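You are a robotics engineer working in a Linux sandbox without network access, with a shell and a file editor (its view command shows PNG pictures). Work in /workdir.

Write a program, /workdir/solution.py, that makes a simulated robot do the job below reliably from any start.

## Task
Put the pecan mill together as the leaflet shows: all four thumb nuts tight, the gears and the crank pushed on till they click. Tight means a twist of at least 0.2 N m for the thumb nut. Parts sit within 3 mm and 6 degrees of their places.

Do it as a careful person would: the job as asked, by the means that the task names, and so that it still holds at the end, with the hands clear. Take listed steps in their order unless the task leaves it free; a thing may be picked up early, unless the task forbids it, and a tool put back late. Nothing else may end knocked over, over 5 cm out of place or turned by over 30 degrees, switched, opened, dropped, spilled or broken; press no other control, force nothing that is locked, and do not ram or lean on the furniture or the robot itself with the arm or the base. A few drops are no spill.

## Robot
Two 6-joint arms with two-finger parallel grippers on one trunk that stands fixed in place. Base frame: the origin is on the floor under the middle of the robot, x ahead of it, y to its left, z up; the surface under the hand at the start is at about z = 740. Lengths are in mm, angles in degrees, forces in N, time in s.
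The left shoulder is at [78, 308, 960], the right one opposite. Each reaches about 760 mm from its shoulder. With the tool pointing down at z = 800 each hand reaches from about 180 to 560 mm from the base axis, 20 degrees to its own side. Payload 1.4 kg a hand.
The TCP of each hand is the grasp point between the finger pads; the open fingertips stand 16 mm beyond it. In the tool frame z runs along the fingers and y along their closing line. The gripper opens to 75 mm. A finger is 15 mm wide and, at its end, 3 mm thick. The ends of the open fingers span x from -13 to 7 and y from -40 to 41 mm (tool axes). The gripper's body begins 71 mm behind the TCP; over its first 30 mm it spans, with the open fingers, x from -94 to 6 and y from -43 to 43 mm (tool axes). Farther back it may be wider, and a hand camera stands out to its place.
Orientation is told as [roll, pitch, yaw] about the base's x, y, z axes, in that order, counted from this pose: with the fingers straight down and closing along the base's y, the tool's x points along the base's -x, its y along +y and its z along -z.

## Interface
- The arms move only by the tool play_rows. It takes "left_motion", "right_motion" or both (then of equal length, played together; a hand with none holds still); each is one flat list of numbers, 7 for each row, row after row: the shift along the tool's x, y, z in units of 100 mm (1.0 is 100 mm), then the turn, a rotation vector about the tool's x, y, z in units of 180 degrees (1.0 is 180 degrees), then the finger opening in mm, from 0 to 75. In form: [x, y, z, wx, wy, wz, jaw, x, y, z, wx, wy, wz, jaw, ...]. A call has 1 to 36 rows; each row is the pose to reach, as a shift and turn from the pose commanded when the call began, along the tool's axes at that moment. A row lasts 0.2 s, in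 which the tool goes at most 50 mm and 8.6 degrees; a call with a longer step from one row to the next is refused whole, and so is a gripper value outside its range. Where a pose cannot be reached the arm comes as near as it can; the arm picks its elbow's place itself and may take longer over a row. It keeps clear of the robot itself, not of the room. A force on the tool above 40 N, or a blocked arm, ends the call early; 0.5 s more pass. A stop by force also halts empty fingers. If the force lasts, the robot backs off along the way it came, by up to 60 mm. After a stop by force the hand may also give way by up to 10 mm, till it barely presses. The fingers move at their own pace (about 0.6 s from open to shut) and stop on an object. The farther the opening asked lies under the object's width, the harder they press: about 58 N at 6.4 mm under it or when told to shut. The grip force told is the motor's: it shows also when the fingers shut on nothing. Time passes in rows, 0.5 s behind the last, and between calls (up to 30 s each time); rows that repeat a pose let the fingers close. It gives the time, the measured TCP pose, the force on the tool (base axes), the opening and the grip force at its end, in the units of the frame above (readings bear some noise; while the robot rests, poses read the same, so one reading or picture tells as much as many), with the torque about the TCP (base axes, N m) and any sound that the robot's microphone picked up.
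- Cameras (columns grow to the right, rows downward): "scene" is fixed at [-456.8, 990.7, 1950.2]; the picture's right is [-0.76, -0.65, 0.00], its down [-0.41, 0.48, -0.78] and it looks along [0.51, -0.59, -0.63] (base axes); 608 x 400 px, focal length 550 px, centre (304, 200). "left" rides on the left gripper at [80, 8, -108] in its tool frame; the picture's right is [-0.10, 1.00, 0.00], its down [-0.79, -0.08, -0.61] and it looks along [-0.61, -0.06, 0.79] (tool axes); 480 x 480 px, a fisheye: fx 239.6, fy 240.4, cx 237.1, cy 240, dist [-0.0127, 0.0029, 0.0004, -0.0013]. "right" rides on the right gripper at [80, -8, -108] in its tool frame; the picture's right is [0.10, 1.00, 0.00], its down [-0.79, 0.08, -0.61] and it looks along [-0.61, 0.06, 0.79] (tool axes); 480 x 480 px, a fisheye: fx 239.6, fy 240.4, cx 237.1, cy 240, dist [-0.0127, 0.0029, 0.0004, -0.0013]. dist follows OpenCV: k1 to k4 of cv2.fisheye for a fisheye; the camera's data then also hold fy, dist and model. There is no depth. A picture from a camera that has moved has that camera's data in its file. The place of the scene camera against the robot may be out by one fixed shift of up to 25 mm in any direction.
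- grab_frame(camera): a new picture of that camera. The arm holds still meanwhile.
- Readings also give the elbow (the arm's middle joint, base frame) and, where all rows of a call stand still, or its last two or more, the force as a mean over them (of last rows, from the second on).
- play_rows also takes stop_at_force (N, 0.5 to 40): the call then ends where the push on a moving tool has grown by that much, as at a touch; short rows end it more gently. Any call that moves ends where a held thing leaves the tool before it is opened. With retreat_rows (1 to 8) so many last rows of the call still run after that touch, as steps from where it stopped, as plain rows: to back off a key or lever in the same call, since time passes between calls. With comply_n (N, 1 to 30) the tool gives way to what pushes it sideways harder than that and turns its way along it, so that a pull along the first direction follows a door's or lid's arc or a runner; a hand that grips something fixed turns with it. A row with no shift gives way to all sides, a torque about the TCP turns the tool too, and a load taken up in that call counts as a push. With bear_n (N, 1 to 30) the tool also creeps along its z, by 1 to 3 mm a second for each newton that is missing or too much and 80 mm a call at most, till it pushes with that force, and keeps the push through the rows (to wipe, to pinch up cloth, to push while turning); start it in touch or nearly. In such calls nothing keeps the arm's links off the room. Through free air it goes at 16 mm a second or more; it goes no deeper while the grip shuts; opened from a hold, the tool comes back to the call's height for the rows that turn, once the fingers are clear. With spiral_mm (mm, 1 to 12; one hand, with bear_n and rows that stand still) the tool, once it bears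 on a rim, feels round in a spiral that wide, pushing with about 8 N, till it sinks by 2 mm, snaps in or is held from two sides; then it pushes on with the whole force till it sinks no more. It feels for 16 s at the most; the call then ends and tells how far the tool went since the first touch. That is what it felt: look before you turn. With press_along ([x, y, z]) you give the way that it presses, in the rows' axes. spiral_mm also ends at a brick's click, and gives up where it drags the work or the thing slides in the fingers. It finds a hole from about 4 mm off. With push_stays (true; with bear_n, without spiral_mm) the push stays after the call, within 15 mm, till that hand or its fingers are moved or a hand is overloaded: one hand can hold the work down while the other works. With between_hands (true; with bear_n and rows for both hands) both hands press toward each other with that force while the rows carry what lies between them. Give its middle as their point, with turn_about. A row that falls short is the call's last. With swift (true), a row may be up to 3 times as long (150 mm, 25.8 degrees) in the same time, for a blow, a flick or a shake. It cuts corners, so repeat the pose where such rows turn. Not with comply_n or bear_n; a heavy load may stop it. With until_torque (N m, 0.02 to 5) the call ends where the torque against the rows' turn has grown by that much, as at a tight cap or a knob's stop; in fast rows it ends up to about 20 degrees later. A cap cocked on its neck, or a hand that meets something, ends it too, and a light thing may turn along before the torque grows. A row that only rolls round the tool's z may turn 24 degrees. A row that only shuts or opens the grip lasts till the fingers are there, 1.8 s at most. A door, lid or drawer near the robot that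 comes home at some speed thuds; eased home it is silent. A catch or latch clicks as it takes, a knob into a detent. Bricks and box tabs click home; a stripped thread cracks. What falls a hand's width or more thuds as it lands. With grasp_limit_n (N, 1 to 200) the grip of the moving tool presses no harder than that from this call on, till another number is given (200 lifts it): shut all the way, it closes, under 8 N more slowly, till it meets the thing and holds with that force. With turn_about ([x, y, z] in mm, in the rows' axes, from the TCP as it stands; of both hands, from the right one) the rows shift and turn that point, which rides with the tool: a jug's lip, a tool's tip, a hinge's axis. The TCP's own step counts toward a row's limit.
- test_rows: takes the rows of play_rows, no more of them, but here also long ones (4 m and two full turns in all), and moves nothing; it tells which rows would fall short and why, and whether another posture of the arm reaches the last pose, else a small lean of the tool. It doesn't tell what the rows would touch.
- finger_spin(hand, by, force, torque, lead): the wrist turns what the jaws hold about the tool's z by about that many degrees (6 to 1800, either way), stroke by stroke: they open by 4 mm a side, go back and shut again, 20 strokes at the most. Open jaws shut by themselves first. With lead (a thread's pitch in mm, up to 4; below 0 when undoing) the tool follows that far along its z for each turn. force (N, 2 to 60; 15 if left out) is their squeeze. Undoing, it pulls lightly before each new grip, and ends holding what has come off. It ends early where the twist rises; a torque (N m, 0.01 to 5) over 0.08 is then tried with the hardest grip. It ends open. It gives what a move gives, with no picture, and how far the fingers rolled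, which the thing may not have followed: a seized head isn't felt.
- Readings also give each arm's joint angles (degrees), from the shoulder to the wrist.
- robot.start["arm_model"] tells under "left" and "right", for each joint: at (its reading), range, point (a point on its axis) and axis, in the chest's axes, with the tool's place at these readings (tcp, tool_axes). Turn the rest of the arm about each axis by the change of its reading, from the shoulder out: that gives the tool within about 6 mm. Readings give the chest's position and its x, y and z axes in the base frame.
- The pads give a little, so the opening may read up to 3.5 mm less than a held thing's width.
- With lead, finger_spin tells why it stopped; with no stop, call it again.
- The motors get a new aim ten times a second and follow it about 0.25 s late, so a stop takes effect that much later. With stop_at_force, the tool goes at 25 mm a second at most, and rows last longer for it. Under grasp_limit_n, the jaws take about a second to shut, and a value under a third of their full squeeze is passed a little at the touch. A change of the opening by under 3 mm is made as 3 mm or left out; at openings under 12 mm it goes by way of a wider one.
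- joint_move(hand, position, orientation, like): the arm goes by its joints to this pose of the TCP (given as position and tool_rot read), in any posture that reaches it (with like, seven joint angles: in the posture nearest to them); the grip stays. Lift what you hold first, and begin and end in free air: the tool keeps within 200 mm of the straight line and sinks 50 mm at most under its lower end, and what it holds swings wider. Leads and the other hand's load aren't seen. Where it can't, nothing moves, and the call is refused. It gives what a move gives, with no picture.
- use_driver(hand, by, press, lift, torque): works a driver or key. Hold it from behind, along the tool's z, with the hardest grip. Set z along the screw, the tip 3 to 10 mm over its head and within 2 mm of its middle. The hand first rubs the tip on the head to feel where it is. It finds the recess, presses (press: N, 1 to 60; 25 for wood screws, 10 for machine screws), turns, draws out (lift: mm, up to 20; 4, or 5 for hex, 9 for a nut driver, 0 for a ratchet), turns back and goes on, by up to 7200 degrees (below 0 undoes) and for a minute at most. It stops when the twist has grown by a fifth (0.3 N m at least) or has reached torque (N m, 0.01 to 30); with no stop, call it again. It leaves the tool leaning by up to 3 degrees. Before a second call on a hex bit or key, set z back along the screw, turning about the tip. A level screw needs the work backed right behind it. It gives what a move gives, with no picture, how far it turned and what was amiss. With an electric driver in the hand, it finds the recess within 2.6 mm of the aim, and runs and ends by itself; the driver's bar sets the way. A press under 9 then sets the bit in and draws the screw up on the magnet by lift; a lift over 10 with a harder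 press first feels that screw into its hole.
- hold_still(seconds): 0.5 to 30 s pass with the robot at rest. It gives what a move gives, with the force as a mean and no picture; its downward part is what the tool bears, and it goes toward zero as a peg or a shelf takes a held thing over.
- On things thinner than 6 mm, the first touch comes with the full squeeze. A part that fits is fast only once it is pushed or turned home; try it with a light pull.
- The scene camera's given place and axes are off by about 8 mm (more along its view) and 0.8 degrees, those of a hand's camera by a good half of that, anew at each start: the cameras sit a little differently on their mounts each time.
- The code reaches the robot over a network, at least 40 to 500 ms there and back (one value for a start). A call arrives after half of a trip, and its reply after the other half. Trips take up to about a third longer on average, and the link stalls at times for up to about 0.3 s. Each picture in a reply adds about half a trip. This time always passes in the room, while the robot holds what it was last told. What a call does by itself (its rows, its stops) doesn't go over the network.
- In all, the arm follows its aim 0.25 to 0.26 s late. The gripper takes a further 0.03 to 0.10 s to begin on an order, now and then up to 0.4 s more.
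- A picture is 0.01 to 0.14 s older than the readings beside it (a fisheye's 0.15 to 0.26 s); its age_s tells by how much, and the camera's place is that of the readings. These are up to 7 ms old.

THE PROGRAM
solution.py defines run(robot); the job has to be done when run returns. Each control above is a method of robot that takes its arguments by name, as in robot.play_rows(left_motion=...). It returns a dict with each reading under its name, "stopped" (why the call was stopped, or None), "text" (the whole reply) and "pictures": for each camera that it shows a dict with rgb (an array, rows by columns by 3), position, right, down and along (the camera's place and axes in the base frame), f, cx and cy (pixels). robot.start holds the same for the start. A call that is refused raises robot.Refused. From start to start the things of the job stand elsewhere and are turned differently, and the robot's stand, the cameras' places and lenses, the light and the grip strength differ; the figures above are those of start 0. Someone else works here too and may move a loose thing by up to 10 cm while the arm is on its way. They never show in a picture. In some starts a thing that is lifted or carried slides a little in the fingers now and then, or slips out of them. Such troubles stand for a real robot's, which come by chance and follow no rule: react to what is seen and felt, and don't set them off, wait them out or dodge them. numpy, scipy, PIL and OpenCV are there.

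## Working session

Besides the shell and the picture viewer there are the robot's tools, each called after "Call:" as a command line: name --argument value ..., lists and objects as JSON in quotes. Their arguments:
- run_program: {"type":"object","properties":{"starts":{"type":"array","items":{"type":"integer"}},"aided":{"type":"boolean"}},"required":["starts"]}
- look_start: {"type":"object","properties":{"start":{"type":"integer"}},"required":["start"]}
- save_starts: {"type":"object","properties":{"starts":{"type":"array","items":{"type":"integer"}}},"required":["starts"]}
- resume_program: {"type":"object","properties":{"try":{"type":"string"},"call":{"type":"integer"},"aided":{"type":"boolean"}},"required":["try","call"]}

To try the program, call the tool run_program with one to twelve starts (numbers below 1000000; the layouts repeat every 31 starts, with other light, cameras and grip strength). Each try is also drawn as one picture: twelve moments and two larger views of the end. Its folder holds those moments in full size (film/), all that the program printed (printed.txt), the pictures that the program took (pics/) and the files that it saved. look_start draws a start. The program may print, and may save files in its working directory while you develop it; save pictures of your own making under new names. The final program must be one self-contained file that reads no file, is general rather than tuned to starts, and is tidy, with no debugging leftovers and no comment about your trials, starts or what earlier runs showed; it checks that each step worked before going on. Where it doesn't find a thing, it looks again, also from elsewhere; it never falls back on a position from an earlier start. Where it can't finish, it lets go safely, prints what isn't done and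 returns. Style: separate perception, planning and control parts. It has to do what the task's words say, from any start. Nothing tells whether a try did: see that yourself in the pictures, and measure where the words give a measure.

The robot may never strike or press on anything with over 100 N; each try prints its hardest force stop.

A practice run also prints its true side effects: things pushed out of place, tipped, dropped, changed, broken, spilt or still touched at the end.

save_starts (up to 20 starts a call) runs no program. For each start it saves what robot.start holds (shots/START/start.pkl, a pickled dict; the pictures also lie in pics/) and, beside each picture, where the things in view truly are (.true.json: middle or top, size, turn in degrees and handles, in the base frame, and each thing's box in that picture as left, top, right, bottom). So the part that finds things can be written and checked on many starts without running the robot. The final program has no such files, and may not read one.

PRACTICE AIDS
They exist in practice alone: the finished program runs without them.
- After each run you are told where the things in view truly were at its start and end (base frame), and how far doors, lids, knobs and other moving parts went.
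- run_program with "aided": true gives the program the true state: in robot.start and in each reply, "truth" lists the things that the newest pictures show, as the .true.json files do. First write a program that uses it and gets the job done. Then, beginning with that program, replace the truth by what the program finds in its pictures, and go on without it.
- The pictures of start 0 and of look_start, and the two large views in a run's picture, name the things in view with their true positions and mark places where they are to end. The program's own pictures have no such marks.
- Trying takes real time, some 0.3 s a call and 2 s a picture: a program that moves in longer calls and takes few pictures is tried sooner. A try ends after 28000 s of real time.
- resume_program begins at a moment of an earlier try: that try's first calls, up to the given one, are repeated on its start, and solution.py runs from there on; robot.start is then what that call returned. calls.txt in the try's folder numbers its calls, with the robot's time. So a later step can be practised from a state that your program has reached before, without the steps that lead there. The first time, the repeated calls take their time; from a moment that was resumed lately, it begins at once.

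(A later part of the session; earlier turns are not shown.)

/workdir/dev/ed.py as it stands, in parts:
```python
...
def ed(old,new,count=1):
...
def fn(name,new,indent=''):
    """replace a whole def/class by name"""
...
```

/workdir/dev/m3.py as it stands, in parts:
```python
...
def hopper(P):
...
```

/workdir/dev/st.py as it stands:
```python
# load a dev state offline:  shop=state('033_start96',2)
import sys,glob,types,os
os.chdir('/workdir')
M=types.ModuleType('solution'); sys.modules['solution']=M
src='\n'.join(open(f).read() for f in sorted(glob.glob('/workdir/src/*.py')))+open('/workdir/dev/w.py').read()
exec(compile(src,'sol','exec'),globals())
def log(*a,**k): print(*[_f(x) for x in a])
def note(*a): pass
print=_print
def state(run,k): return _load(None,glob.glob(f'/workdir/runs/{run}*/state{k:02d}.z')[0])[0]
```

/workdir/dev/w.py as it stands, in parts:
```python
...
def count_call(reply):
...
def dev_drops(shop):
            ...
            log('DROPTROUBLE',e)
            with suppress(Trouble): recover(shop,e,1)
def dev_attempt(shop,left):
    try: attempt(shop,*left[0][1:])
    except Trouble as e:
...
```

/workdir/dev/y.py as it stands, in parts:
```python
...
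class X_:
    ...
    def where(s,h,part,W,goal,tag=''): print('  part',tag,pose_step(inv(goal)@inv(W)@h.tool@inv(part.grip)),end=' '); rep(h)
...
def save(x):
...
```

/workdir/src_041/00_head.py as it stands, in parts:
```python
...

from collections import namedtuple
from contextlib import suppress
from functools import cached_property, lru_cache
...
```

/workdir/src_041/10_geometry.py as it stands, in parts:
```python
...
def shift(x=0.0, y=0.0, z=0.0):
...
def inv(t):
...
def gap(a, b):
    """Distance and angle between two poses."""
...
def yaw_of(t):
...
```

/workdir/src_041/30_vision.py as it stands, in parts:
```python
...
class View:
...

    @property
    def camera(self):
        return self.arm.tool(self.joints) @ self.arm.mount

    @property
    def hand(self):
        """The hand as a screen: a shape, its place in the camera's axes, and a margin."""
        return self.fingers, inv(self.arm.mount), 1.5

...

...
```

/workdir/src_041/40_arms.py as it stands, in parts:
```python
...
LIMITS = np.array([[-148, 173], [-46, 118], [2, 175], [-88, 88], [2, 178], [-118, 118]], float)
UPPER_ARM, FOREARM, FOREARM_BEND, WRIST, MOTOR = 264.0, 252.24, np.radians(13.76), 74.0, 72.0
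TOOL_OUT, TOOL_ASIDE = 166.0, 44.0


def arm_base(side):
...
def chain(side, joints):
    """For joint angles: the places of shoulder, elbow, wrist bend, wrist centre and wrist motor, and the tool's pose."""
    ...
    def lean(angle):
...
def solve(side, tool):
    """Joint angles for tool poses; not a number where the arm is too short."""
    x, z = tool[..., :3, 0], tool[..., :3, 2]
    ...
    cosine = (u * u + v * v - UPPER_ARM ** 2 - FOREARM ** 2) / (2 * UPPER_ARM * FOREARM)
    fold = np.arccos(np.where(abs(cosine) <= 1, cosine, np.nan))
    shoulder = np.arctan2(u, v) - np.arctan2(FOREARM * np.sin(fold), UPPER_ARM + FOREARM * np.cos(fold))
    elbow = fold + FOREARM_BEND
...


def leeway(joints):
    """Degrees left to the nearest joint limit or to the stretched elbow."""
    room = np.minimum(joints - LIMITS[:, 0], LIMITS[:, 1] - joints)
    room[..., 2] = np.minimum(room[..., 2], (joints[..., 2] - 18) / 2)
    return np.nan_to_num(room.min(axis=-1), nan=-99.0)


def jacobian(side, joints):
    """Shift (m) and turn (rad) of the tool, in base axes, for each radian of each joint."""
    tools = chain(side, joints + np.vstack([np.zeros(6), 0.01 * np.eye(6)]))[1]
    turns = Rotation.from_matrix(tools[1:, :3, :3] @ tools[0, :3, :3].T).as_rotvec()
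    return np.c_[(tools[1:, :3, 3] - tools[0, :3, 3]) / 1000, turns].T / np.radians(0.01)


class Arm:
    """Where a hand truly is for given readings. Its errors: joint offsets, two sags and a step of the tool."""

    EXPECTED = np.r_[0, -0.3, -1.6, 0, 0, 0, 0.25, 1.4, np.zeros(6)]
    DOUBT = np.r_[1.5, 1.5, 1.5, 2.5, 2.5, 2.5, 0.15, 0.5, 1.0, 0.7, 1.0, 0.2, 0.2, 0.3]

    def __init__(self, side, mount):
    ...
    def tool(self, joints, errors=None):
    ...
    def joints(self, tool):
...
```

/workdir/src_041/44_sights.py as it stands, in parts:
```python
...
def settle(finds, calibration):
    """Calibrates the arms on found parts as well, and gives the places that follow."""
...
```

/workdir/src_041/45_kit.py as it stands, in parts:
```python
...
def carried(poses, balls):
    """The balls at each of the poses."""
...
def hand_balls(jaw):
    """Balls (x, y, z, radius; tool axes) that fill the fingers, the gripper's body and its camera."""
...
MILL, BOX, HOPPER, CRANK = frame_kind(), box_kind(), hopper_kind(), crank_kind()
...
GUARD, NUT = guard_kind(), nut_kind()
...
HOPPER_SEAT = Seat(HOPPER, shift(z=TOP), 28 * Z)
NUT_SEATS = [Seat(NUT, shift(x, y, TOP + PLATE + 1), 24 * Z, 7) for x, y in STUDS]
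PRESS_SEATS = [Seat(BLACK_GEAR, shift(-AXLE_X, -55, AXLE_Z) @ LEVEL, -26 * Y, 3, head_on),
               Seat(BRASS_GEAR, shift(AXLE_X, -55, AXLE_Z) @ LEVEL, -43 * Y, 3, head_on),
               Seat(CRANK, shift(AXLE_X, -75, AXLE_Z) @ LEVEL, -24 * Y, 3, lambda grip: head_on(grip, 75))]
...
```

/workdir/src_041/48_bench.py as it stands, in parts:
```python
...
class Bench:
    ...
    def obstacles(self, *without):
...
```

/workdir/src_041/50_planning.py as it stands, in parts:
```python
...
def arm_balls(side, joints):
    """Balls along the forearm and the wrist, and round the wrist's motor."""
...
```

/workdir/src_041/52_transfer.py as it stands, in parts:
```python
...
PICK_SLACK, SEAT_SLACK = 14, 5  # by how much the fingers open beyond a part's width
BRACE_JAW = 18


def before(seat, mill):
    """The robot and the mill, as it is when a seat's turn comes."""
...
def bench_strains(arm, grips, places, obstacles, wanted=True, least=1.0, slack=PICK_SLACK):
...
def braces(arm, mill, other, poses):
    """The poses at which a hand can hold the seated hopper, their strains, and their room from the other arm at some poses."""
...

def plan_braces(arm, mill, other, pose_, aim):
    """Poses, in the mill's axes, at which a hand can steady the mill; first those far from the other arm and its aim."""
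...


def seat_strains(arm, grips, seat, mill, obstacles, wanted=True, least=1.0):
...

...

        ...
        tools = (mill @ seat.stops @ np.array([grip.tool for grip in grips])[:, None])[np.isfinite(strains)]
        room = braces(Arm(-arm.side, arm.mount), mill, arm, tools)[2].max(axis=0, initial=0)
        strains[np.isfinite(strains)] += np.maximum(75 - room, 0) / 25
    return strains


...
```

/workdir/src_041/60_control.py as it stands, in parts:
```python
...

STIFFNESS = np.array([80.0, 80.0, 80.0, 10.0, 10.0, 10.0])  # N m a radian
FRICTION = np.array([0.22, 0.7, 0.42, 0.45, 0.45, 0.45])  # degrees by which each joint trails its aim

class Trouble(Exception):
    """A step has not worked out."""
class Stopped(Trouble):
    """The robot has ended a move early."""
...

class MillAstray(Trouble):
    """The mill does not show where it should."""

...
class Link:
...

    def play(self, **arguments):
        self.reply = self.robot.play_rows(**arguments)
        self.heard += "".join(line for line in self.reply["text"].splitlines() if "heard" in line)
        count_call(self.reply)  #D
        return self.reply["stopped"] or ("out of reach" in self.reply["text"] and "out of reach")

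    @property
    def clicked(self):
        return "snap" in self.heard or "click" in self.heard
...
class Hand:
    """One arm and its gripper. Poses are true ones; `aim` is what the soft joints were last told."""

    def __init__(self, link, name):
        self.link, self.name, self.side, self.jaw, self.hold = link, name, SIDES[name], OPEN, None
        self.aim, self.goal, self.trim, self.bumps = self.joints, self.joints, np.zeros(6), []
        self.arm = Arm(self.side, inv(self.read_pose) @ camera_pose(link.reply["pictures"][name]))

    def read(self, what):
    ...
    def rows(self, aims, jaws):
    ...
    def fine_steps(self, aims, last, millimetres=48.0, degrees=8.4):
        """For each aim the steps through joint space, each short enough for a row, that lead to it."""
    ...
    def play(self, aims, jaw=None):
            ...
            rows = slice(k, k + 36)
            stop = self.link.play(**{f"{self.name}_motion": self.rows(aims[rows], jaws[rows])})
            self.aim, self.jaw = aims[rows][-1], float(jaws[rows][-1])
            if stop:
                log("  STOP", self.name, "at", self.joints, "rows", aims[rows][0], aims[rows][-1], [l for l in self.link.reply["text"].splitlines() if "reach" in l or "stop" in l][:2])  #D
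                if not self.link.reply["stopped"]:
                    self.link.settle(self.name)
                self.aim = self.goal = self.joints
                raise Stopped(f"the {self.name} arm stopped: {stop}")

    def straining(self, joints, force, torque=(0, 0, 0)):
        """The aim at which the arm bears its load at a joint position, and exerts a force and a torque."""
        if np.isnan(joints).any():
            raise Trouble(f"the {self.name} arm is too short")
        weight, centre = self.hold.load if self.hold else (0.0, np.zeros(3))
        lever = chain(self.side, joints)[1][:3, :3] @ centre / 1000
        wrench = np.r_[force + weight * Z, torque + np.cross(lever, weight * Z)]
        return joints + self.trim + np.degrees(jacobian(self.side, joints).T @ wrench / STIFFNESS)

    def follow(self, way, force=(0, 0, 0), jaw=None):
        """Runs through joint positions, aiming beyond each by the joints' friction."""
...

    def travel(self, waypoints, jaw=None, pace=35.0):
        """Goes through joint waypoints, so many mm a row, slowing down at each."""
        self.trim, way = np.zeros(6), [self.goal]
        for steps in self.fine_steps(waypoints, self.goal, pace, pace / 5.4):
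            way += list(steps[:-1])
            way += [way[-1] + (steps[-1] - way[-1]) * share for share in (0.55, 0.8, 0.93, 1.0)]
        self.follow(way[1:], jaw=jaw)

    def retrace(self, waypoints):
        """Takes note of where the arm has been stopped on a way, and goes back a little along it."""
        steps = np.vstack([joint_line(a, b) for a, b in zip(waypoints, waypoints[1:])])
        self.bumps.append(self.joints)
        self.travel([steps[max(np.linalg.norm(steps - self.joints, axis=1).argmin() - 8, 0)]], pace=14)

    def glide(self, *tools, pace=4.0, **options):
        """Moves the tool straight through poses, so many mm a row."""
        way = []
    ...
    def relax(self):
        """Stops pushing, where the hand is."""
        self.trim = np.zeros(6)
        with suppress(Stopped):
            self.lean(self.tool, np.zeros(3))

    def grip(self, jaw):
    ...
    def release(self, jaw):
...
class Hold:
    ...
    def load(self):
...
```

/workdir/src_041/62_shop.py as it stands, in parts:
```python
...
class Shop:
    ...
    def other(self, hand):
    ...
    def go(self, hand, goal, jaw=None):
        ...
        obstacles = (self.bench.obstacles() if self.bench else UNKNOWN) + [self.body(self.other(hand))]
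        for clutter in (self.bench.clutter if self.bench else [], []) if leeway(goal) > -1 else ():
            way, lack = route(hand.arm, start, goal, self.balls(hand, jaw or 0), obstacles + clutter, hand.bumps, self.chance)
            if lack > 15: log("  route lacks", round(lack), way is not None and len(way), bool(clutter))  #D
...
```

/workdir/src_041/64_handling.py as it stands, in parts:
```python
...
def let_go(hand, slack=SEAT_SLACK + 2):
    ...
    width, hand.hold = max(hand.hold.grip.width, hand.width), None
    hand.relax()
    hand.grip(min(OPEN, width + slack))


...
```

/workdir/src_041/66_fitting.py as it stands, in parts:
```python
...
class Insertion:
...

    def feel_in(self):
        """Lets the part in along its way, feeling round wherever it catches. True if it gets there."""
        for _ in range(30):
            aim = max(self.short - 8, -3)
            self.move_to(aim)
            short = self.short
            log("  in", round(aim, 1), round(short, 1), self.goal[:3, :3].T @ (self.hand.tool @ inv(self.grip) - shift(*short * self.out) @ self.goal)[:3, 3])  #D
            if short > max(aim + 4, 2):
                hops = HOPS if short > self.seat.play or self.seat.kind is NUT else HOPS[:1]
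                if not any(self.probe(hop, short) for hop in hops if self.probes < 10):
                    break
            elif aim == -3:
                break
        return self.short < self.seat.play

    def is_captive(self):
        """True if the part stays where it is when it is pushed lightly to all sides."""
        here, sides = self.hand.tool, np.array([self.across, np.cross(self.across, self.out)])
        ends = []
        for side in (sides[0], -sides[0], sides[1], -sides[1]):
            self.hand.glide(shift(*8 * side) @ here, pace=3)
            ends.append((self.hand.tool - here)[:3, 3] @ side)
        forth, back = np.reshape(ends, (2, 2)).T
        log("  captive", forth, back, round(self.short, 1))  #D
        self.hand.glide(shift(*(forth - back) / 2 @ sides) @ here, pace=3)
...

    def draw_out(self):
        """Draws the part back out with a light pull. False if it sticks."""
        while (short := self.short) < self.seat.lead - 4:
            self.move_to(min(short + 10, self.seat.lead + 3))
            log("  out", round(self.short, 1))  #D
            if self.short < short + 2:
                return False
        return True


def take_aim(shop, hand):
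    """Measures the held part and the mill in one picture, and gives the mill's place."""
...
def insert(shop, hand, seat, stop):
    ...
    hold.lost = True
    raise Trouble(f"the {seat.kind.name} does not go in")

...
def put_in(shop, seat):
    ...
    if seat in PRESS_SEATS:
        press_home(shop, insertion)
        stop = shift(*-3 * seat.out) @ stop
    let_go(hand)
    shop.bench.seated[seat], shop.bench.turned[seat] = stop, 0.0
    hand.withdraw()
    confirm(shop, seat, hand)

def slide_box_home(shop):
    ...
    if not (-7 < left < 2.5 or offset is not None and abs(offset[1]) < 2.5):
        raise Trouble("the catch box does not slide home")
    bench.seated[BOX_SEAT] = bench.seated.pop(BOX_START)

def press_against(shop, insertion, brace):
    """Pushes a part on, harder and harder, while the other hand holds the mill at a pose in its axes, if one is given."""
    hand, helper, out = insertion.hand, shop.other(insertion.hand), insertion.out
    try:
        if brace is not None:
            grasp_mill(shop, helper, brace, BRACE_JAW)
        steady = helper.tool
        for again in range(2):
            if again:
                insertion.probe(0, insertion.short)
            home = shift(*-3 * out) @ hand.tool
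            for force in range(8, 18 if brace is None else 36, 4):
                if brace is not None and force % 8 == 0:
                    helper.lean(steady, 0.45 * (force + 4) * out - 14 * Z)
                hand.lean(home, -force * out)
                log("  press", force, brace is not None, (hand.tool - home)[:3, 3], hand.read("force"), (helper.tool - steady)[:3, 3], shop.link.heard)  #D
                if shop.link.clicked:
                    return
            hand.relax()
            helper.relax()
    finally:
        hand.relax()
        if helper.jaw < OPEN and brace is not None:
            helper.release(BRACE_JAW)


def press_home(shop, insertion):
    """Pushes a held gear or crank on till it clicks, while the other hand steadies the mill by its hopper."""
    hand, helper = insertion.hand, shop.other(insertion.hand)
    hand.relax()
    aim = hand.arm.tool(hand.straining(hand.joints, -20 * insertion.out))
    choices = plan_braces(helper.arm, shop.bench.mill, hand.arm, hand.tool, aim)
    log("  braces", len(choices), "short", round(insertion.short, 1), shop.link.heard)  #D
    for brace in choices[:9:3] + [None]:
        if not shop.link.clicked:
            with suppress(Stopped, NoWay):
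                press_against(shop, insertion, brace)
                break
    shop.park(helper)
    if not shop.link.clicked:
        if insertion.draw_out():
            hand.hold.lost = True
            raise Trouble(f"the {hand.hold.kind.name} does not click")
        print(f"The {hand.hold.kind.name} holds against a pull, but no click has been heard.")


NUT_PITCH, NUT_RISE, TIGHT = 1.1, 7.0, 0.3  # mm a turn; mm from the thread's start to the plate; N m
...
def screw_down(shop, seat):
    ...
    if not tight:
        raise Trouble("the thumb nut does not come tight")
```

```bash
cd /workdir; for r in runs/041*; do echo "== $r"; grep -E "braces|  press|STOP.*other arm" $r/log.txt | awk '{ if ($2=="press") {printf "%s(%s)%s ", $3,$4, (index($0,"heard")?"*":"")} else if ($2=="braces") {printf "\n%s br=%s sh=%s: ", $1,$3,$5} else {printf "STOP-%s ", $3} }'; echo; done | cut -c1-260; grep -h "joint . at its end\|robot's body\|can't take" runs/041*/log.txt | cut -c1-330
```

```text
== runs/041_start131

== runs/041_start132

3038 br=6 sh=1.2: 8(True) 12(True) 16(True) 20(True)* 
3592 br=12 sh=9.0: 8(True) 12(True) 16(True) 20(True) 24(True) 28(True) 32(True) 8(True) 12(True) 16(True) 20(True) 24(True) 28(True) 32(True) 
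3795 br=12 sh=8.2: 8(True) 12(True) 16(True) 20(True) 24(True) 28(True) 32(True) 8(True) 12(True) 16(True) 20(True) 24(True) 28(True) 32(True) 
4005 br=12 sh=-4.1: 8(True) 12(True) 16(True)* 
== runs/041_start133

2603 br=3 sh=2.0: 8(True) 12(True) STOP-left 8(False) 12(False) 16(False)* 
== runs/041_start134

2291 br=20 sh=-1.6: 8(True) 12(True) 16(True)* 
2403 br=20 sh=-1.0: 8(True) 12(True) 16(True)* 
2539 br=20 sh=-1.8: 8(True) 12(True) 16(True)* 
== runs/041_start135

== runs/041_start136

3786 br=4 sh=6.0: 8(True) 12(True) 16(True) 20(True) 24(True) STOP-left STOP-right STOP-left 8(False) 12(False) STOP-left 
4421 br=14 sh=4.7: 8(True) 12(True) 16(True) 20(True) 24(True) 28(True) 32(True) 8(True) 12(True) 16(True) 20(True) 24(True) 28(True) 32(True) 
4627 br=15 sh=3.2: 8(True) 12(True) 16(True) 20(True) 24(True) 28(True) 32(True) 8(True) 12(True) 16(True) 20(True) 24(True) 28(True) 32(True) 
== runs/041_start137

== runs/041_start138

2531 br=13 sh=-0.9: 8(True) 12(True) 16(True) 20(True)* 
2628 br=13 sh=2.3: 8(True) 12(True) 16(True) 20(True)* 
2714 br=13 sh=3.2: 8(True) 12(True) 16(True)* 
== runs/041_start139

== runs/041_start140

3024 br=14 sh=-0.7: 8(True) 12(True) 16(True) 20(True)* 
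3153 br=9 sh=0.1: 8(True) 12(True) STOP-left 8(True) STOP-right 8(False) STOP-right 
== runs/041_start141

3556 br=2 sh=-1.2: 8(True) 12(True) STOP-right 8(False) 12(False) 16(False) 8(False) 12(False) 16(False) 
3761 br=2 sh=-1.5: 
3805 br=2 sh=-1.4: 
3849 br=2 sh=-1.7: 
4039 br=2 sh=-2.4: 
4084 br=2 sh=-1.3: 
4209 br=2 sh=2.1: 8(False) 12(False) 16(False) 8(False) 12(False) 16(False) 
4513 br=2 sh=1.6: STOP-left STOP-left 8(False) 12(False)* 
== runs/041_start142

2941 br=13 sh=-1.0: 8(True) 12(True) 16(True) 20(True)* 
3046 br=13 sh=1.0: 8(True) 12(True) 16(True) 20(True)* 
3178 br=13 sh=-1.2: 8(True) 12(True) 16(True)* 
 2641   STOP left at [-10.7 18.9 74.8 87.5 99.8 -22.0] rows [34.7 26.1 84.1 29.7 54.0 -42.2] [-45.2 -0.7 105.4 70.5 90.5 -14.6] [left hand out of reach, approached as far as the arm can: row 18 (row 18: joint 4 at its end (1 is at the shoulder); short by 12.0 mm and 3.0 degrees)]
 2729   STOP right at [50.6 12.7 165.7 -61.2 129.3 29.9] rows [50.7 10.4 166.8 -61.4 128.8 30.2] [50.8 14.1 170.7 -70.8 126.7 27.8] [right hand out of reach, approached as far as the arm can: row 5 (row 5: the arm would meet the robot's body; short by 4.0 mm and 0.0 degrees)]
 3895   STOP left at [1.9 46.3 133.2 -38.8 26.2 115.2] rows [-11.3 37.6 132.0 9.6 42.4 77.3] [-6.1 40.4 131.4 -5.5 36.4 87.2] [left hand out of reach, approached as far as the arm can: row 2 (row 2: joint 6 at its end (1 is at the shoulder); short by 4.0 mm and 1.0 degrees)]
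 3467   STOP right at [23.6 92.8 14.0 24.5 95.4 2.0] rows [23.6 80.7 29.5 13.1 95.6 1.9] [24.0 69.7 48.3 5.4 96.2 2.5] [right hand out of reach, approached as far as the arm can: row 1 (row 1: joint 3 at its end (1 is at the shoulder); short by 6.0 mm and 1.0 degrees) stops so far: 4, the hardest at 45 N]
 3525   STOP right at [29.5 85.8 4.0 20.1 117.1 90.5] rows [29.8 83.5 7.6 23.2 118.9 93.6] [27.8 51.8 74.7 -29.0 111.3 82.0] [right hand out of reach, approached as far as the arm can: row 5 (row 5: joint 3 at its end (1 is at the shoulder); short by 5.0 mm and 2.0 degrees) stops so far: 8, the hardest at 45 N]
 3528   STOP right at [29.6 85.2 2.3 20.3 117.4 90.5] rows [30.0 71.6 30.1 6.5 117.7 91.1] [31.1 61.8 47.4 -0.7 118.7 91.6] [right hand out of reach, approached as far as the arm can: row 1 (row 1: joint 3 at its end (1 is at the shoulder); short by 7.0 mm and 1.0 degrees) stops so far: 8, the hardest at 45 N]
 3539   STOP right at [29.3 84.0 3.3 15.0 116.5 92.8] rows [29.2 76.5 17.9 8.4 116.5 92.5] [28.6 68.9 74.3 -34.0 114.7 98.7] [right hand out of reach, approached as far as the arm can: row 2 (row 2: joint 3 at its end (1 is at the shoulder); short by 7.0 mm and 2.0 degrees) stops so far: 8, the hardest at 45 N]
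 3544   STOP right at [29.8 85.4 2.9 20.8 117.8 91.0] rows [30.1 69.6 30.9 5.5 118.1 91.1] [31.2 60.0 47.9 -1.6 119.1 91.6] [right hand out of reach, approached as far as the arm can: row 2 (row 2: joint 3 at its end (1 is at the shoulder); short by 8.0 mm and 0.0 degrees) stops so far: 8, the hardest at 45 N]
 3569   STOP right at [29.8 82.2 4.1 19.3 117.8 91.0] rows [30.2 70.2 30.4 6.6 118.4 91.1] [32.3 54.6 56.9 -3.8 120.3 92.5] [right hand out of reach, approached as far as the arm can: row 1 (row 1: joint 3 at its end (1 is at the shoulder); short by 5.0 mm and 0.0 degrees) stops so far: 9, the hardest at 45 N]
 3181   STOP left at [27.8 39.3 61.2 76.2 80.3 88.0] rows [26.6 28.5 63.9 74.0 77.6 87.4] [32.0 10.9 62.3 73.5 71.8 -38.8] [left hand out of reach, approached as far as the arm can: row 1 (row 1: joint 4 at its end (1 is at the shoulder); short by 26.0 mm and 3.0 degrees)]
 3186   STOP left at [26.9 35.5 60.2 84.5 80.3 86.7] rows [26.7 33.0 63.0 76.6 78.3 87.2] [26.9 35.9 60.3 84.3 80.2 86.8] [left hand out of reach, approached as far as the arm can: row 1 (row 1: joint 4 at its end (1 is at the shoulder); short by 7.0 mm and 3.0 degrees)]
 4562   STOP left at [-128.2 -46.9 92.4 6.6 21.4 69.7] rows [57.1 23.6 112.7 25.6 154.7 24.5] [-21.4 -35.5 89.2 50.5 116.8 1.3] [left hand out of reach, approached as far as the arm can: row 30 (row 30: the arm can't take that pose from this posture; short by 33.0 mm and 8.0 degrees) stops so far: 2, the hardest at 40 N]
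 1124   STOP left at [52.5 28.6 128.0 3.2 53.9 -63.2] rows [52.9 29.6 128.3 4.2 54.9 -62.2] [52.9 31.9 128.6 1.2 54.9 -62.2] [left hand out of reach, approached as far as the arm can: row 1 (row 1: the arm would meet the robot's body; short by 8.0 mm and 2.0 degrees)]
 1142   STOP left at [51.6 33.0 118.7 20.8 51.2 -83.2] rows [51.9 34.2 119.6 20.8 51.9 -83.4] [51.9 36.2 119.9 17.7 51.9 -83.4] [left hand out of reach, approached as far as the arm can: row 1 (row 1: the arm would meet the robot's body; short by 7.0 mm and 1.0 degrees)]
```

```bash
cd /workdir; cat > /tmp/e1.py <<'E'
exec(open('/workdir/dev/ed.py').read())
fn('jacobian','''
def jacobian(side, joints):
    """For each joint the shift (m) and the turn (rad) of the tool, in base axes, for a radian of that joint."""
    tools = chain(side, joints[..., None, :] + np.vstack([np.zeros(6), 0.01 * np.eye(6)]))[1]
    steps = (tools[..., 1:, :3, :] - tools[..., :1, :3, :]) / np.radians(0.01)
    turns = steps[..., :3] @ tools[..., :1, :3, :3].swapaxes(-1, -2)
    return np.concatenate([steps[..., 3] / 1000, turns[..., (2, 0, 1), (1, 2, 0)]], axis=-1)


def strained(side, joints, force, torque=(0, 0, 0)):
    """The aims at which the soft joints, where they are, exert a force and a torque."""
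    return joints + np.degrees(jacobian(side, joints) @ np.r_[force, torque] / STIFFNESS)
''')
ed('''STIFFNESS = np.array([80.0, 80.0, 80.0, 10.0, 10.0, 10.0])  # N m a radian
''','')
ed('''TOOL_OUT, TOOL_ASIDE = 166.0, 44.0
''','''TOOL_OUT, TOOL_ASIDE = 166.0, 44.0
STIFFNESS = np.array([80.0, 80.0, 80.0, 10.0, 10.0, 10.0])  # N m a radian
''')
ed('''        wrench = np.r_[force + weight * Z, torque + np.cross(lever, weight * Z)]
        return joints + self.trim + np.degrees(jacobian(self.side, joints).T @ wrench / STIFFNESS)
''','''        return strained(self.side, joints, force + weight * Z, torque + np.cross(lever, weight * Z)) + self.trim
''')
E
python3 - <<'E'
exec(open('/workdir/dev/st.py').read())
q=np.array([20,30,80,40,70,10.]); np.save('/tmp/J.npy',jacobian(1,q))
E
python3 /tmp/e1.py
cat > dev/br.py <<'E'
exec(open('/workdir/dev/st.py').read())
q=np.array([20,30,80,40,70,10.]); print(abs(np.load('/tmp/J.npy')-jacobian(1,q).T).max())
def bulk(arm,q):
    b=np.concatenate([carried(arm.tool(q),hand_balls(18)[-26::2]),arm_balls(arm.side,q)],axis=1); return b
def between(a,b):
    r=cdist(a.reshape(-1,4)[:,:3],b.reshape(-1,4)[:,:3])-a.reshape(-1,4)[:,3:]-b.reshape(-1,4)[:,3]
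    return r.reshape(a.shape[:2]+b.shape[:2]).min(axis=(1,3))
import re
for n in (132,133,134,136,138,140,141,142):
    run=f'041_start{n}'; L=open(f'runs/{run}/log.txt').read().splitlines(); k=None; ins=None
    for l in L:
        m=re.match(r'\s*\d+ STEP (\d+)',l)
        if m: k=int(m[1])
        m=re.match(r'\s*(\d+) insert (black gear|brass gear|crank) (\w+) z \[(.*)\]',l)
        if m: ins=m
        if ' braces ' in l and ins:
            shop=state(run,k); mill=shop.bench.mill; seat=[s for s in PRESS_SEATS if s.kind.name==ins[2]][0]
            arm=shop.arms[ins[3]=='right']; hel=shop.arms[ins[3]=='left']; z=np.array(ins[4].split(),float); out=mill[:3,:3]@seat.out
            S=seat_strains(arm,seat.kind.grips,seat,mill,shop.bench.obstacles(*shop.bench.loose),seat.serving)
            T=(mill@seat.stops@np.array([g.tool for g in seat.kind.grips])[:,None]); ok=np.isfinite(S)
            if not ok.any(): print(n,'none'); continue
            T,S=T[ok],S[ok]; q=arm.joints(T)
            bt,bs,room=braces(hel,mill,arm,T); qb=hel.joints(bt)
            res=[]
            for F,pull in ((16,9),(20,4.8),(24,8)):
                v=between(bulk(hel,strained(hel.side,qb,pull*out-14*Z)),bulk(arm,strained(arm.side,q,-F*out)))
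                v=np.where(room>15,v,-99).max(axis=0); near=np.linalg.norm(T[:,:3,2]-z,axis=1)<0.1
                i=np.where(near,S,np.inf).argmin(); res.append((round(v[i]),round(v.max())))
            print(n,ins[1],ins[2],ins[3],'mill',mill[:2,3].round(),round(yaw_of(mill)),'n',len(bt),'real',round(room[:,i].max()),round(room.max()),'virt (used,best)',res,l.split()[2]); ins=None
E
python3 dev/br.py
```

```text
3.5510126138560416e-05
132 3000 black gear left mill [487.  89.] -85 n 6 real 55 71 virt (used,best) [(24, 26), (32, 33), (22, 25)] 6
132 3558 crank right mill [489.  82.] -85 n 15 real 85 166 virt (used,best) [(67, 123), (72, 126), (61, 112)] 12
132 3760 crank right mill [489.  82.] -85 n 15 real 85 166 virt (used,best) [(67, 123), (72, 126), (61, 112)] 12
132 3964 crank right mill [489.  82.] -85 n 15 real 85 166 virt (used,best) [(67, 123), (72, 126), (61, 112)] 12
133 2538 black gear right mill [482. -96.] -90 n 6 real 48 57 virt (used,best) [(-23, -10), (-20, -12), (-14, -14)] 3
134 2259 black gear right mill [427. 199.] 44 n 20 real 225 234 virt (used,best) [(159, 168), (151, 158), (141, 147)] 20
134 2356 brass gear right mill [427. 199.] 44 n 20 real 204 204 virt (used,best) [(130, 130), (120, 120), (114, 114)] 20
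134 2509 crank right mill [427. 199.] 44 n 20 real 181 233 virt (used,best) [(121, 161), (111, 152), (100, 141)] 20
136 3742 black gear left mill [473.  81.] -104 n 7 real 123 123 virt (used,best) [(42, 46), (45, 56), (28, 40)] 4
136 4377 crank right mill [479.  73.] -102 n 16 real 83 121 virt (used,best) [(61, 98), (65, 95), (54, 83)] 14
136 4595 crank right mill [479.  73.] -102 n 16 real 93 121 virt (used,best) [(76, 98), (80, 95), (80, 83)] 15
138 2484 black gear right mill [424. -73.] -43 n 12 real 129 148 virt (used,best) [(85, 101), (96, 110), (83, 98)] 13
138 2600 brass gear right mill [429. -69.] -41 n 13 real 150 212 virt (used,best) [(110, 161), (119, 162), (108, 158)] 13
138 2688 crank right mill [429. -69.] -41 n 13 real 195 223 virt (used,best) [(149, 168), (154, 175), (145, 164)] 13
140 2993 black gear right mill [462.   5.] -121 n 17 real 57 57 virt (used,best) [(-14, -14), (-11, -11), (-16, -16)] 14
140 3099 brass gear right mill [462.   5.] -121 n 17 real 36 36 virt (used,best) [(-23, -23), (-21, -21), (-27, -27)] 9
141 3498 black gear left mill [482. 130.] -90 n 4 real 58 58 virt (used,best) [(-21, -21), (-13, -13), (-20, 5)] 2
141 3727 black gear left mill [482. 130.] -90 n 4 real 45 58 virt (used,best) [(-43, -21), (-39, -13), (-47, 5)] 2
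141 3783 black gear left mill [482. 130.] -90 n 4 real 45 58 virt (used,best) [(-43, -21), (-39, -13), (-47, 5)] 2
141 3827 black gear left mill [482. 130.] -90 n 4 real 45 58 virt (used,best) [(-43, -21), (-39, -13), (-47, 5)] 2
141 4007 black gear left mill [482. 130.] -90 n 4 real 45 58 virt (used,best) [(-43, -21), (-39, -13), (-47, 5)] 2
141 4061 black gear left mill [482. 130.] -90 n 4 real 45 58 virt (used,best) [(-43, -21), (-39, -13), (-47, 5)] 2
141 4174 brass gear left mill [478. 135.] -90 n 4 real 54 54 virt (used,best) [(-23, -23), (-22, -16), (-28, -21)] 2
141 4482 brass gear left mill [478. 135.] -90 n 4 real 54 54 virt (used,best) [(-23, -23), (-22, -16), (-28, -21)] 2
142 2898 black gear right mill [482. 107.] -89 n 16 real 75 75 virt (used,best) [(50, 50), (51, 51), (44, 44)] 13
142 3011 brass gear right mill [482. 107.] -89 n 16 real 69 72 virt (used,best) [(61, 61), (63, 63), (56, 56)] 13
142 3141 crank right mill [482. 107.] -89 n 16 real 106 166 virt (used,best) [(78, 124), (82, 125), (76, 108)] 13
```

```bash
cd /workdir; cat > /tmp/e2.py <<'E'
exec(open('/workdir/dev/ed.py').read())
ed('''from collections import namedtuple
''','''import re
from collections import defaultdict, namedtuple
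''')
# ---- arms
ed('''    """Joint angles for tool poses; not a number where the arm is too short."""''',
   '''    """Joint angles for tool poses, never with the elbow quite stretched; not a number where the arm is too short by much."""''')
ed('''    fold = np.arccos(np.where(abs(cosine) <= 1, cosine, np.nan))
''','''    fold = np.arccos(np.where(abs(cosine) <= 1.04, np.clip(cosine, -1, 0.988), np.nan))
''')
fn('leeway','''
def leeway(joints):
    """Degrees left to the nearest joint limit; two mm of reach that the elbow has to spare count as one."""
    room = np.minimum(joints - LIMITS[:, 0], LIMITS[:, 1] - joints)
    room[..., 2] = np.minimum(room[..., 2], 63 - 65 * np.cos(np.radians(joints[..., 2]) - FOREARM_BEND))
    return np.nan_to_num(room.min(axis=-1), nan=-99.0)
''')
# ---- link and hand
fn('play','''
    def play(self, **arguments):
        """Plays rows. Gives why they have ended early, if they have."""
        self.reply = self.robot.play_rows(**arguments)
        self.heard += "".join(line for line in self.reply["text"].splitlines() if "heard" in line)
        count_call(self.reply)  #D
        return self.reply["stopped"] or next((line for line in self.reply["text"].splitlines() if "out of reach" in line), None)
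''','    ') if 0 else ed('''        return self.reply["stopped"] or ("out of reach" in self.reply["text"] and "out of reach")
''','''        return self.reply["stopped"] or next((line for line in self.reply["text"].splitlines() if "out of reach" in line), None)
''')
ed('''    def play(self, **arguments):
''','''    def play(self, **arguments):
        """Plays rows. Gives why they have ended early, if they have."""
''')
fn('settle','''
    def move(self, hand, tool, joints):
        """Sends a hand to a pose by its joints. False if the robot refuses."""
        angles = Rotation.from_matrix(tool[:3, :3] * (-1, 1, -1)).as_euler("xyz", degrees=True)
        try:
            self.reply = self.robot.joint_move(hand=hand, position=tool[:3, 3].tolist(), orientation=angles.tolist(),
                                               like=np.insert(joints, 2, 0).tolist())
        except self.robot.Refused as refusal:
            log("  refused", str(refusal)[:150])  #D
            return False
        count_call(self.reply)  #D
        return not self.reply["stopped"]
''','    ')
ed('''    """One arm and its gripper. Poses are true ones; `aim` is what the soft joints were last told."""
''','''    """One arm and its gripper. Poses are true ones.

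    Rows count from `aim`, which is what the soft joints were last told. It is `adrift` while it is known but roughly.
    """
''')
ed('''        self.aim, self.goal, self.trim, self.bumps = self.joints, self.joints, np.zeros(6), []
''','''        self.aim, self.goal, self.adrift, self.trim, self.bumps = self.joints, self.joints, True, np.zeros(6), []
''')
ed('''            stop = self.link.play(**{f"{self.name}_motion": self.rows(aims[rows], jaws[rows])})
            self.aim, self.jaw = aims[rows][-1], float(jaws[rows][-1])
            if stop:
''','''            stop = self.link.play(**{f"{self.name}_motion": self.rows(aims[rows], jaws[rows])})
            if stop:
''')
ed('''                if not self.link.reply["stopped"]:
                    self.link.settle(self.name)
                self.aim = self.goal = self.joints
                raise Stopped(f"the {self.name} arm stopped: {stop}")
''','''                self.note_stop(stop, np.vstack([self.aim, aims[rows]]), jaws[rows])
                raise Stopped(f"the {self.name} arm stopped: {stop}")
            self.aim, self.jaw = aims[rows][-1], float(jaws[rows][-1])

    def note_stop(self, stop, aims, jaws):
        """Works out what the arm has last been told when rows through some aims have ended early."""
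        row = min(int(re.findall(r"row (\\d+)", f"{stop} row {len(jaws)}")[0]), len(jaws))
        self.aim, self.goal, self.jaw, self.adrift = self.joints, self.joints, float(jaws[row - 1]), True
        if not self.link.reply["stopped"]:  # the row has fallen short
            way = np.linspace(aims[row - 1], aims[row], 11)
            self.aim = way[np.linalg.norm(way - self.joints, axis=1).argmin()]
        self.anchor(self.straining(self.joints, np.zeros(3)))

    def anchor(self, aim):
        """Sets an aim near by outright, if the robot allows it."""
        if self.link.move(self.name, chain(self.side, aim)[1], aim):
            log("  anchor", self.name, self.aim - aim, self.joints - aim)  #D
            self.aim, self.adrift = aim, False
''')
ed('''            raise Trouble(f"the {self.name} arm is too short")''','''            raise Awkward(f"the {self.name} arm is too short")''')
ed('''class MillAstray(Trouble):''','''class Awkward(Trouble):
    """A step has not worked out in a way that the arm's posture may have to do with."""


class MillAstray(Trouble):''')
fn('travel','''
    def travel(self, waypoints, jaw=None, pace=35.0):
        """Goes through joint waypoints, so many mm a row, slowing down at each. The fingers move on the later half of the way."""
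        self.trim, way = np.zeros(6), [self.goal]
        if self.adrift:
            self.anchor(self.straining(self.joints, np.zeros(3)))
        for steps in self.fine_steps(waypoints, self.goal, pace, pace / 5.4):
            way += list(steps[:-1])
            way += [way[-1] + (steps[-1] - way[-1]) * share for share in (0.55, 0.8, 0.93, 1.0)]
        self.follow(way[1:], jaw=None if jaw is None else np.where(np.arange(1, len(way)) < len(way) / 2, self.jaw, jaw))
        if self.adrift or self.lag > 15:
            self.anchor(self.aim)
        if self.lag > 30:
            self.goal = self.joints
            raise Stopped(f"the {self.name} arm is held back")
''','    ')
ed('''    @property
    def width(self):
        return float(self.read("grip_width"))
''','''    @property
    def lag(self):
        return gap(self.tool, self.arm.tool(self.goal))[0]

    @property
    def width(self):
        return float(self.read("grip_width"))
''')
E
python3 /tmp/e2.py; grep -h '"stopped"\|stopped:' runs/041*/log.txt | sed -e 's/[0-9.]\+/N/g' | cut -c1-150 | sort | uniq -c | sort -rn | head -5; grep -n "^def \|^class \|^[A-Z]" src/10_geometry.py; sed -n '/^def gap/,/^$/p' src/10_geometry.py
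```

```text
      4  N TROUBLE the left arm stopped: stopped in row N (left hand): the held thing left the tool; the commanded pose is now the measured one @put_in>insert
      3  N TROUBLE the right arm stopped: stopped in row N (right hand): the arm was blocked; the commanded pose is now the measured one @screw_down>put_in>fe
      3  N TROUBLE the left arm stopped: out of reach @put_in>fetch>take>feel_down>glide>follow>play
      2  N TROUBLE the left arm stopped: stopped in row N (left hand): the held thing left the tool; the commanded pose is now the measured one @recover>put_b
      2   N TROUBLE the left arm stopped: stopped in row N (left hand): the held thing left the tool; the commanded pose is now the measured one @put_in>inser
3:X, Y, Z = np.eye(3)
6:def unit(v):
11:def turn(axis, degrees):
16:def pose(position=(0, 0, 0), rotation=None):
24:def shift(x=0.0, y=0.0, z=0.0):
28:def spin(axis, degrees):
32:def inv(t):
36:def apply(t, points):
40:def step_pose(step):
45:def pose_step(t):
51:def gap(a, b):
57:def blend(a, b, share):
61:def skew(v):
65:def adjoint(t):
71:def spread(*sigmas):
75:def flat_pose(x, y, yaw, z=0.0):
79:def yaw_of(t):
83:def heading(v):
87:def wrap(degrees, period=360.0):
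def gap(a, b):
    """Distance and angle between two poses."""
    step = pose_step(inv(a) @ b)
    return np.linalg.norm(step[..., :3], axis=-1), np.linalg.norm(step[..., 3:], axis=-1)
```

```bash
cd /workdir; cat > /tmp/e3.py <<'E'
exec(open('/workdir/dev/ed.py').read())
# ---- routes with both openings
fn('balls','''
    def balls(hand, jaw=None):
        """Balls round a hand and what it holds, in tool axes; also with the fingers at another opening."""
        narrow, wide = sorted((round(hand.width), round(hand.width if jaw is None else jaw)))
        held = [carried(inv(hand.hold.grip.tool), hand.hold.kind.balls)] if hand.hold else []
        return np.vstack([hand_balls(wide), hand_balls(narrow)[:60 * (wide > narrow + 8):3], *held])
''','    ')
ed('self.balls(hand, jaw or 0)','self.balls(hand, jaw)')
ed('if leeway(goal) > -1 else ():','if leeway(goal) > -2 else ():')
# ---- braces
ed('''BRACE_JAW = 18
''','''BRACE_JAW = 18
USUAL_PUSH = 22.0  # N, to click a gear on
''')
fn('braces','''
def bracing(push):
    """The force with which a hand holds the mill against a push."""
    return -push * np.clip(0.8 - 11.2 / np.linalg.norm(push), 0, 0.4) - 14 * Z


def braces(arm, mill, other, poses):
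    """The poses at which a hand can hold the seated hopper, their strains, and their room from the other arm as it pushes at some poses.

    The robot keeps the arms' aims apart, which lie far beyond the hands then.
    """
    def bulk(one, joints):
        return np.concatenate([carried(one.tool(joints), hand_balls(BRACE_JAW)[-26::2]), arm_balls(one.side, joints)], axis=1)

    def room(a, b):
        gaps = cdist(a.reshape(-1, 4)[:, :3], b.reshape(-1, 4)[:, :3]) - a.reshape(-1, 4)[:, 3:] - b.reshape(-1, 4)[:, 3]
        return gaps.reshape(a.shape[:2] + b.shape[:2]).min(axis=(1, 3))

    places, push = mill @ HOPPER_SEAT.place @ HOPPER.turns, USUAL_PUSH * mill[:3, 1]
    strains = bench_strains(arm, HOPPER.grips, places, before(HOPPER_SEAT, mill))
    tools = (places @ np.array([grip.tool for grip in HOPPER.grips])[:, None])[np.isfinite(strains)]
    holding, pushing = arm.joints(tools), other.joints(poses)
    aims = strained(arm.side, holding, bracing(push)), strained(other.side, pushing, push)
    rooms = np.minimum(room(bulk(arm, holding), bulk(other, pushing)) - 10, room(bulk(arm, aims[0]), bulk(other, aims[1])))
    return tools, strains[np.isfinite(strains)] + np.maximum(10 - leeway(aims[0]), 0) / 5, rooms
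''')
fn('plan_braces','''
def plan_braces(arm, mill, other, tool):
    """Poses, in the mill's axes, at which a hand can steady the mill; first those far from the other arm."""
    tools, strains, rooms = braces(arm, mill, other, tool[None])
    return [inv(mill) @ tools[k] for k in np.argsort(strains - np.minimum(rooms[:, 0], 90) / 12) if rooms[k, 0] > -15]
''')
ed('''        room = braces(Arm(-arm.side, arm.mount), mill, arm, tools)[2].max(axis=0, initial=0)
        strains[np.isfinite(strains)] += np.maximum(75 - room, 0) / 25
''','''        room = braces(Arm(-arm.side, arm.mount), mill, arm, tools)[2].max(axis=0, initial=-30)
        strains[np.isfinite(strains)] += np.maximum(55 - room, 0) / 12
''')
fn('press_against','''
def press_against(shop, insertion, brace):
    """Pushes a part on, harder and harder, while the other hand holds the mill at a pose in its axes, if one is given."""
    hand, helper, out = insertion.hand, shop.other(insertion.hand), insertion.out
    try:
        if brace is not None:
            grasp_mill(shop, helper, brace, BRACE_JAW)
        steady = helper.tool
        for again in range(2):
            if again:
                insertion.probe(0, insertion.short)
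            home = shift(*-3 * out) @ hand.tool
            for force in range(8, 18 if brace is None else 36, 4):
                if brace is not None and force % 8 == 0:
                    helper.lean(steady, bracing(-(force + 2) * out))
                hand.lean(home, -force * out)
                log("  press", force, brace is not None, (hand.tool - home)[:3, 3], hand.read("force"), (helper.tool - steady)[:3, 3], shop.link.heard)  #D
                if shop.link.clicked:
                    return
            helper.relax()
            hand.relax()
    finally:
        hand.relax()
        if helper.jaw in (0, BRACE_JAW) and brace is not None:
            helper.release(BRACE_JAW)
'''.replace("            helper.relax()\n            hand.relax()\n","            hand.relax()\n            helper.relax()\n"))
fn('press_home','''
def press_home(shop, insertion):
    """Pushes a held gear or crank on till it clicks, while the other hand steadies the mill by its hopper."""
    hand, helper, failure = insertion.hand, shop.other(insertion.hand), OutOfReach
    hand.relax()
    choices = plan_braces(helper.arm, shop.bench.mill, hand.arm, hand.tool)
    log("  braces", len(choices), "short", round(insertion.short, 1), shop.link.heard)  #D
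    for brace in choices[:5:2] + [None]:
        if not shop.link.clicked and failure is OutOfReach:
            with suppress(Trouble):
                press_against(shop, insertion, brace)
                failure = OutOfReach if brace is None else Awkward
    if not shop.link.clicked:
        with suppress(Trouble):
            shop.park(helper)
        if insertion.draw_out():
            hand.hold.lost = True
            raise failure(f"the {hand.hold.kind.name} does not click")
        print(f"The {hand.hold.kind.name} holds against a pull, but no click has been heard.")
''')
fn('feel_in','''
    def feel_in(self):
        """Lets the part in along its way, feeling round wherever it catches. True if it gets there."""
        for _ in range(30):
            aim = max(self.short - 8, -3)
            self.move_to(aim)
            short = self.short
            log("  in", round(aim, 1), round(short, 1), self.goal[:3, :3].T @ (self.hand.tool @ inv(self.grip) - shift(*short * self.out) @ self.goal)[:3, 3])  #D
            if short > max(aim + 4, 2):
                for hop in HOPS[:max(10 - self.probes, 0)]:
                    if self.probe(hop, short):
                        break
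                    if self.seat.kind is not NUT and self.is_in():
                        return True
                else:
                    break
            elif aim == -3:
                break
        return self.is_in()

    def is_in(self):
        """A picture tells the depth too roughly to show that a part has gone onto a stud or a shaft."""
        return self.short < self.seat.play and (self.seat not in NUT_SEATS + PRESS_SEATS or self.is_captive())
''','    ')
fn('draw_out','''
    def draw_out(self):
        """Draws the part back out with a light pull. False if it sticks."""
        while (short := self.short) < self.seat.lead - 4:
            with suppress(Trouble):
                self.move_to(min(short + 10, self.seat.lead + 3))
            log("  out", round(self.short, 1))  #D
            if self.short < short + 2:
                return False
        return True
''','    ')
ed('''        with suppress(Stopped):
            if insertion.feel_in() and (seat.kind is not NUT or insertion.is_captive()):
''','''        with suppress(Trouble):
            if insertion.feel_in():
''')
ed('''    raise Trouble(f"the {seat.kind.name} does not go in")''','''    raise Awkward(f"the {seat.kind.name} does not go in")''')
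ed('''        raise Trouble("the thumb nut does not come tight")''','''        raise Awkward("the thumb nut does not come tight")''')
ed('''    let_go(hand)
    shop.bench.seated[seat], shop.bench.turned[seat] = stop, 0.0
''','''    shop.bench.seated[seat], shop.bench.turned[seat] = stop, 0.0
    let_go(hand)
''')
ed('''        raise Trouble("the catch box does not slide home")''','''        raise Awkward("the catch box does not slide home")''')
E
python3 /tmp/e3.py; for r in runs/041*; do grep -E -A7 "insert (black gear|brass gear|crank)" $r/log.txt >/dev/null; awk '/insert (black gear|brass gear|crank)/{p=1; printf "\n%s %s: ",$1,$3} p&&/  in /{printf "%s ",$4} p&&/ probe /{printf "P%s ",$4} /braces/{p=0; printf "|"} / confirm /{ }' $r/log.txt; done | cut -c1-150 | head -40; grep -h "captive" runs/041*/log.txt | awk '{print $3,$4,$5,$6,$7}' | tr '\n' ';' | cut -c1-1200
```

```text
3000 black: 15.9 15.8 P11.1 1.1 1.1 |
3113 brass: 
3558 crank: 13.0 8.4 8.5 P8.5 |
3760 crank: 14.1 7.6 7.2 P7.2 |
3964 crank: 12.0 5.1 4.5 P-0.6 -4.8 |
2538 black: 16.5 14.1 P12.9 P11.3 P13.4 P9.2 1.5 1.3 |
2648 black: 18.9 P20.1 P19.3 P20.5 P19.0 P19.7 P21.8 
2259 black: 15.1 13.0 P8.0 1.0 -1.3 |
2356 brass: 32.0 30.5 P20.7 16.8 P4.2 -1.0 |
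2509 crank: 12.8 4.7 -1.7 |
3457 black: 
3742 black: 15.4 13.1 P9.1 5.9 P5.9 |
4377 crank: 10.0 3.3 2.3 P1.2 |
4595 crank: 14.7 7.9 1.4 -0.4 |
4793 crank: 
2484 black: 15.9 8.7 0.9 -1.3 |
2600 brass: 32.5 24.0 16.6 8.8 1.6 1.5 |
2688 crank: 15.4 9.4 2.7 2.1 P2.3 |
2993 black: 16.0 8.1 1.1 -1.0 |
3099 brass: 34.9 30.7 30.5 P25.6 18.5 16.4 P9.2 0.9 -0.5 |
3498 black: 15.2 13.2 P11.1 P11.6 P13.6 P9.4 0.7 -1.4 |
3727 black: 16.1 9.3 2.9 -2.0 |
3783 black: 14.8 6.5 -1.0 -2.2 |
3827 black: 17.0 10.1 3.0 -2.1 |
4007 black: 15.0 6.8 -1.0 -3.0 |
4061 black: 17.9 11.0 4.8 -2.1 |
4174 brass: 30.8 21.6 12.7 4.2 1.0 |
4386 brass: 
4482 brass: 30.6 22.3 14.5 6.7 1.0 1.1 |
2898 black: 15.8 9.0 1.5 -1.8 |
3011 brass: 33.4 26.5 19.0 11.5 4.4 -0.9 |
3141 crank: 12.9 6.2 5.8 P2.5 -1.5 |
[0.8 1.4] [2.7 0.8] -1.1;[3.2 1.5] [0.8 0.3] -1.2;[2.4 1.3] [2.3 1.6] -2.3;[2.3 0.9] [0.7 2.2] 0.6;[7.9 7.7] [4.0 1.2] 1.3;[0.6 1.1] [3.2 1.8] -0.5;[1.1 1.6] [2.1 0.8] -0.3;[2.8 2.0] [0.8 0.7] 0.3;[3.3 1.1] [1.6 1.4] -1.0;[7.0 2.7] [6.4 7.6] -0.3;[0.8 1.0] [2.8 2.3] 0.2;[1.0 0.8] [2.8 0.8] -1.9;[2.3 3.3] [1.8 0.8] 1.3;[2.0 2.0] [1.2 1.3] -0.4;[2.0 0.9] [0.4 2.3] -2.4;[1.8 1.9] [1.1 0.7] -2.2;[1.8 1.1] [0.4 2.4] -2.2;[2.5 0.3] [1.1 2.4] -2.8;[2.5 2.1] [1.0 0.3] -2.0;[2.2 0.8] [0.4 2.9] -1.8;[1.5 1.8] [2.0 1.0] -1.7;[0.6 0.7] [3.5 0.8] -0.5;[3.7 2.8] [8.8 7.2] 2.1;[1.8 0.9] [2.7 1.2] -1.0;[1.4 2.1] [2.7 0.5] 1.9;[0.5 0.6] [3.4 1.0] -0.0;[0.7 2.9] [2.0 0.0] -0.8;[3.8 1.2] [0.2 0.4] -3.0;[1.5 1.1] [1.8 1.8] -0.5;[2.0 0.6] [1.8 0.5] -0.0;[0.8 0.6] [2.1 2.7] -0.6;[2.2 1.4] [1.2 0.5] 0.3;[1.0 1.7] [0.7 1.2] 0.7;[2.6 1.0] [1.1 1.3] -0.9;[7.5 1.1] [-2.9 6.0] -2.4;[1.3 1.1] [2.3 1.8] -2.9;[1.1 0.7] [3.1 0.6] 0.0;[0.4 3.7] [0.7 0.8] 3.5;[0.8 1.1] [2.7 1.7] 1.3;[1.5 1.9] [2.0 0.8] -1.1;[2.5 0.8] [1.8 0.4] -0.9;[1.2 2.2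] [1.4 2.1] -1.7;[1.8 1.2] [2.0 0.9] -0.7;[2.4 1.0] [1.3 1.4] -1.1;[1.6 1.2] [2.5 0.6] -2.1;[2.1 0.8] [1.3 2.2] -0.4;[1.9 1.3] [2.0 1.4] -0.3;
```

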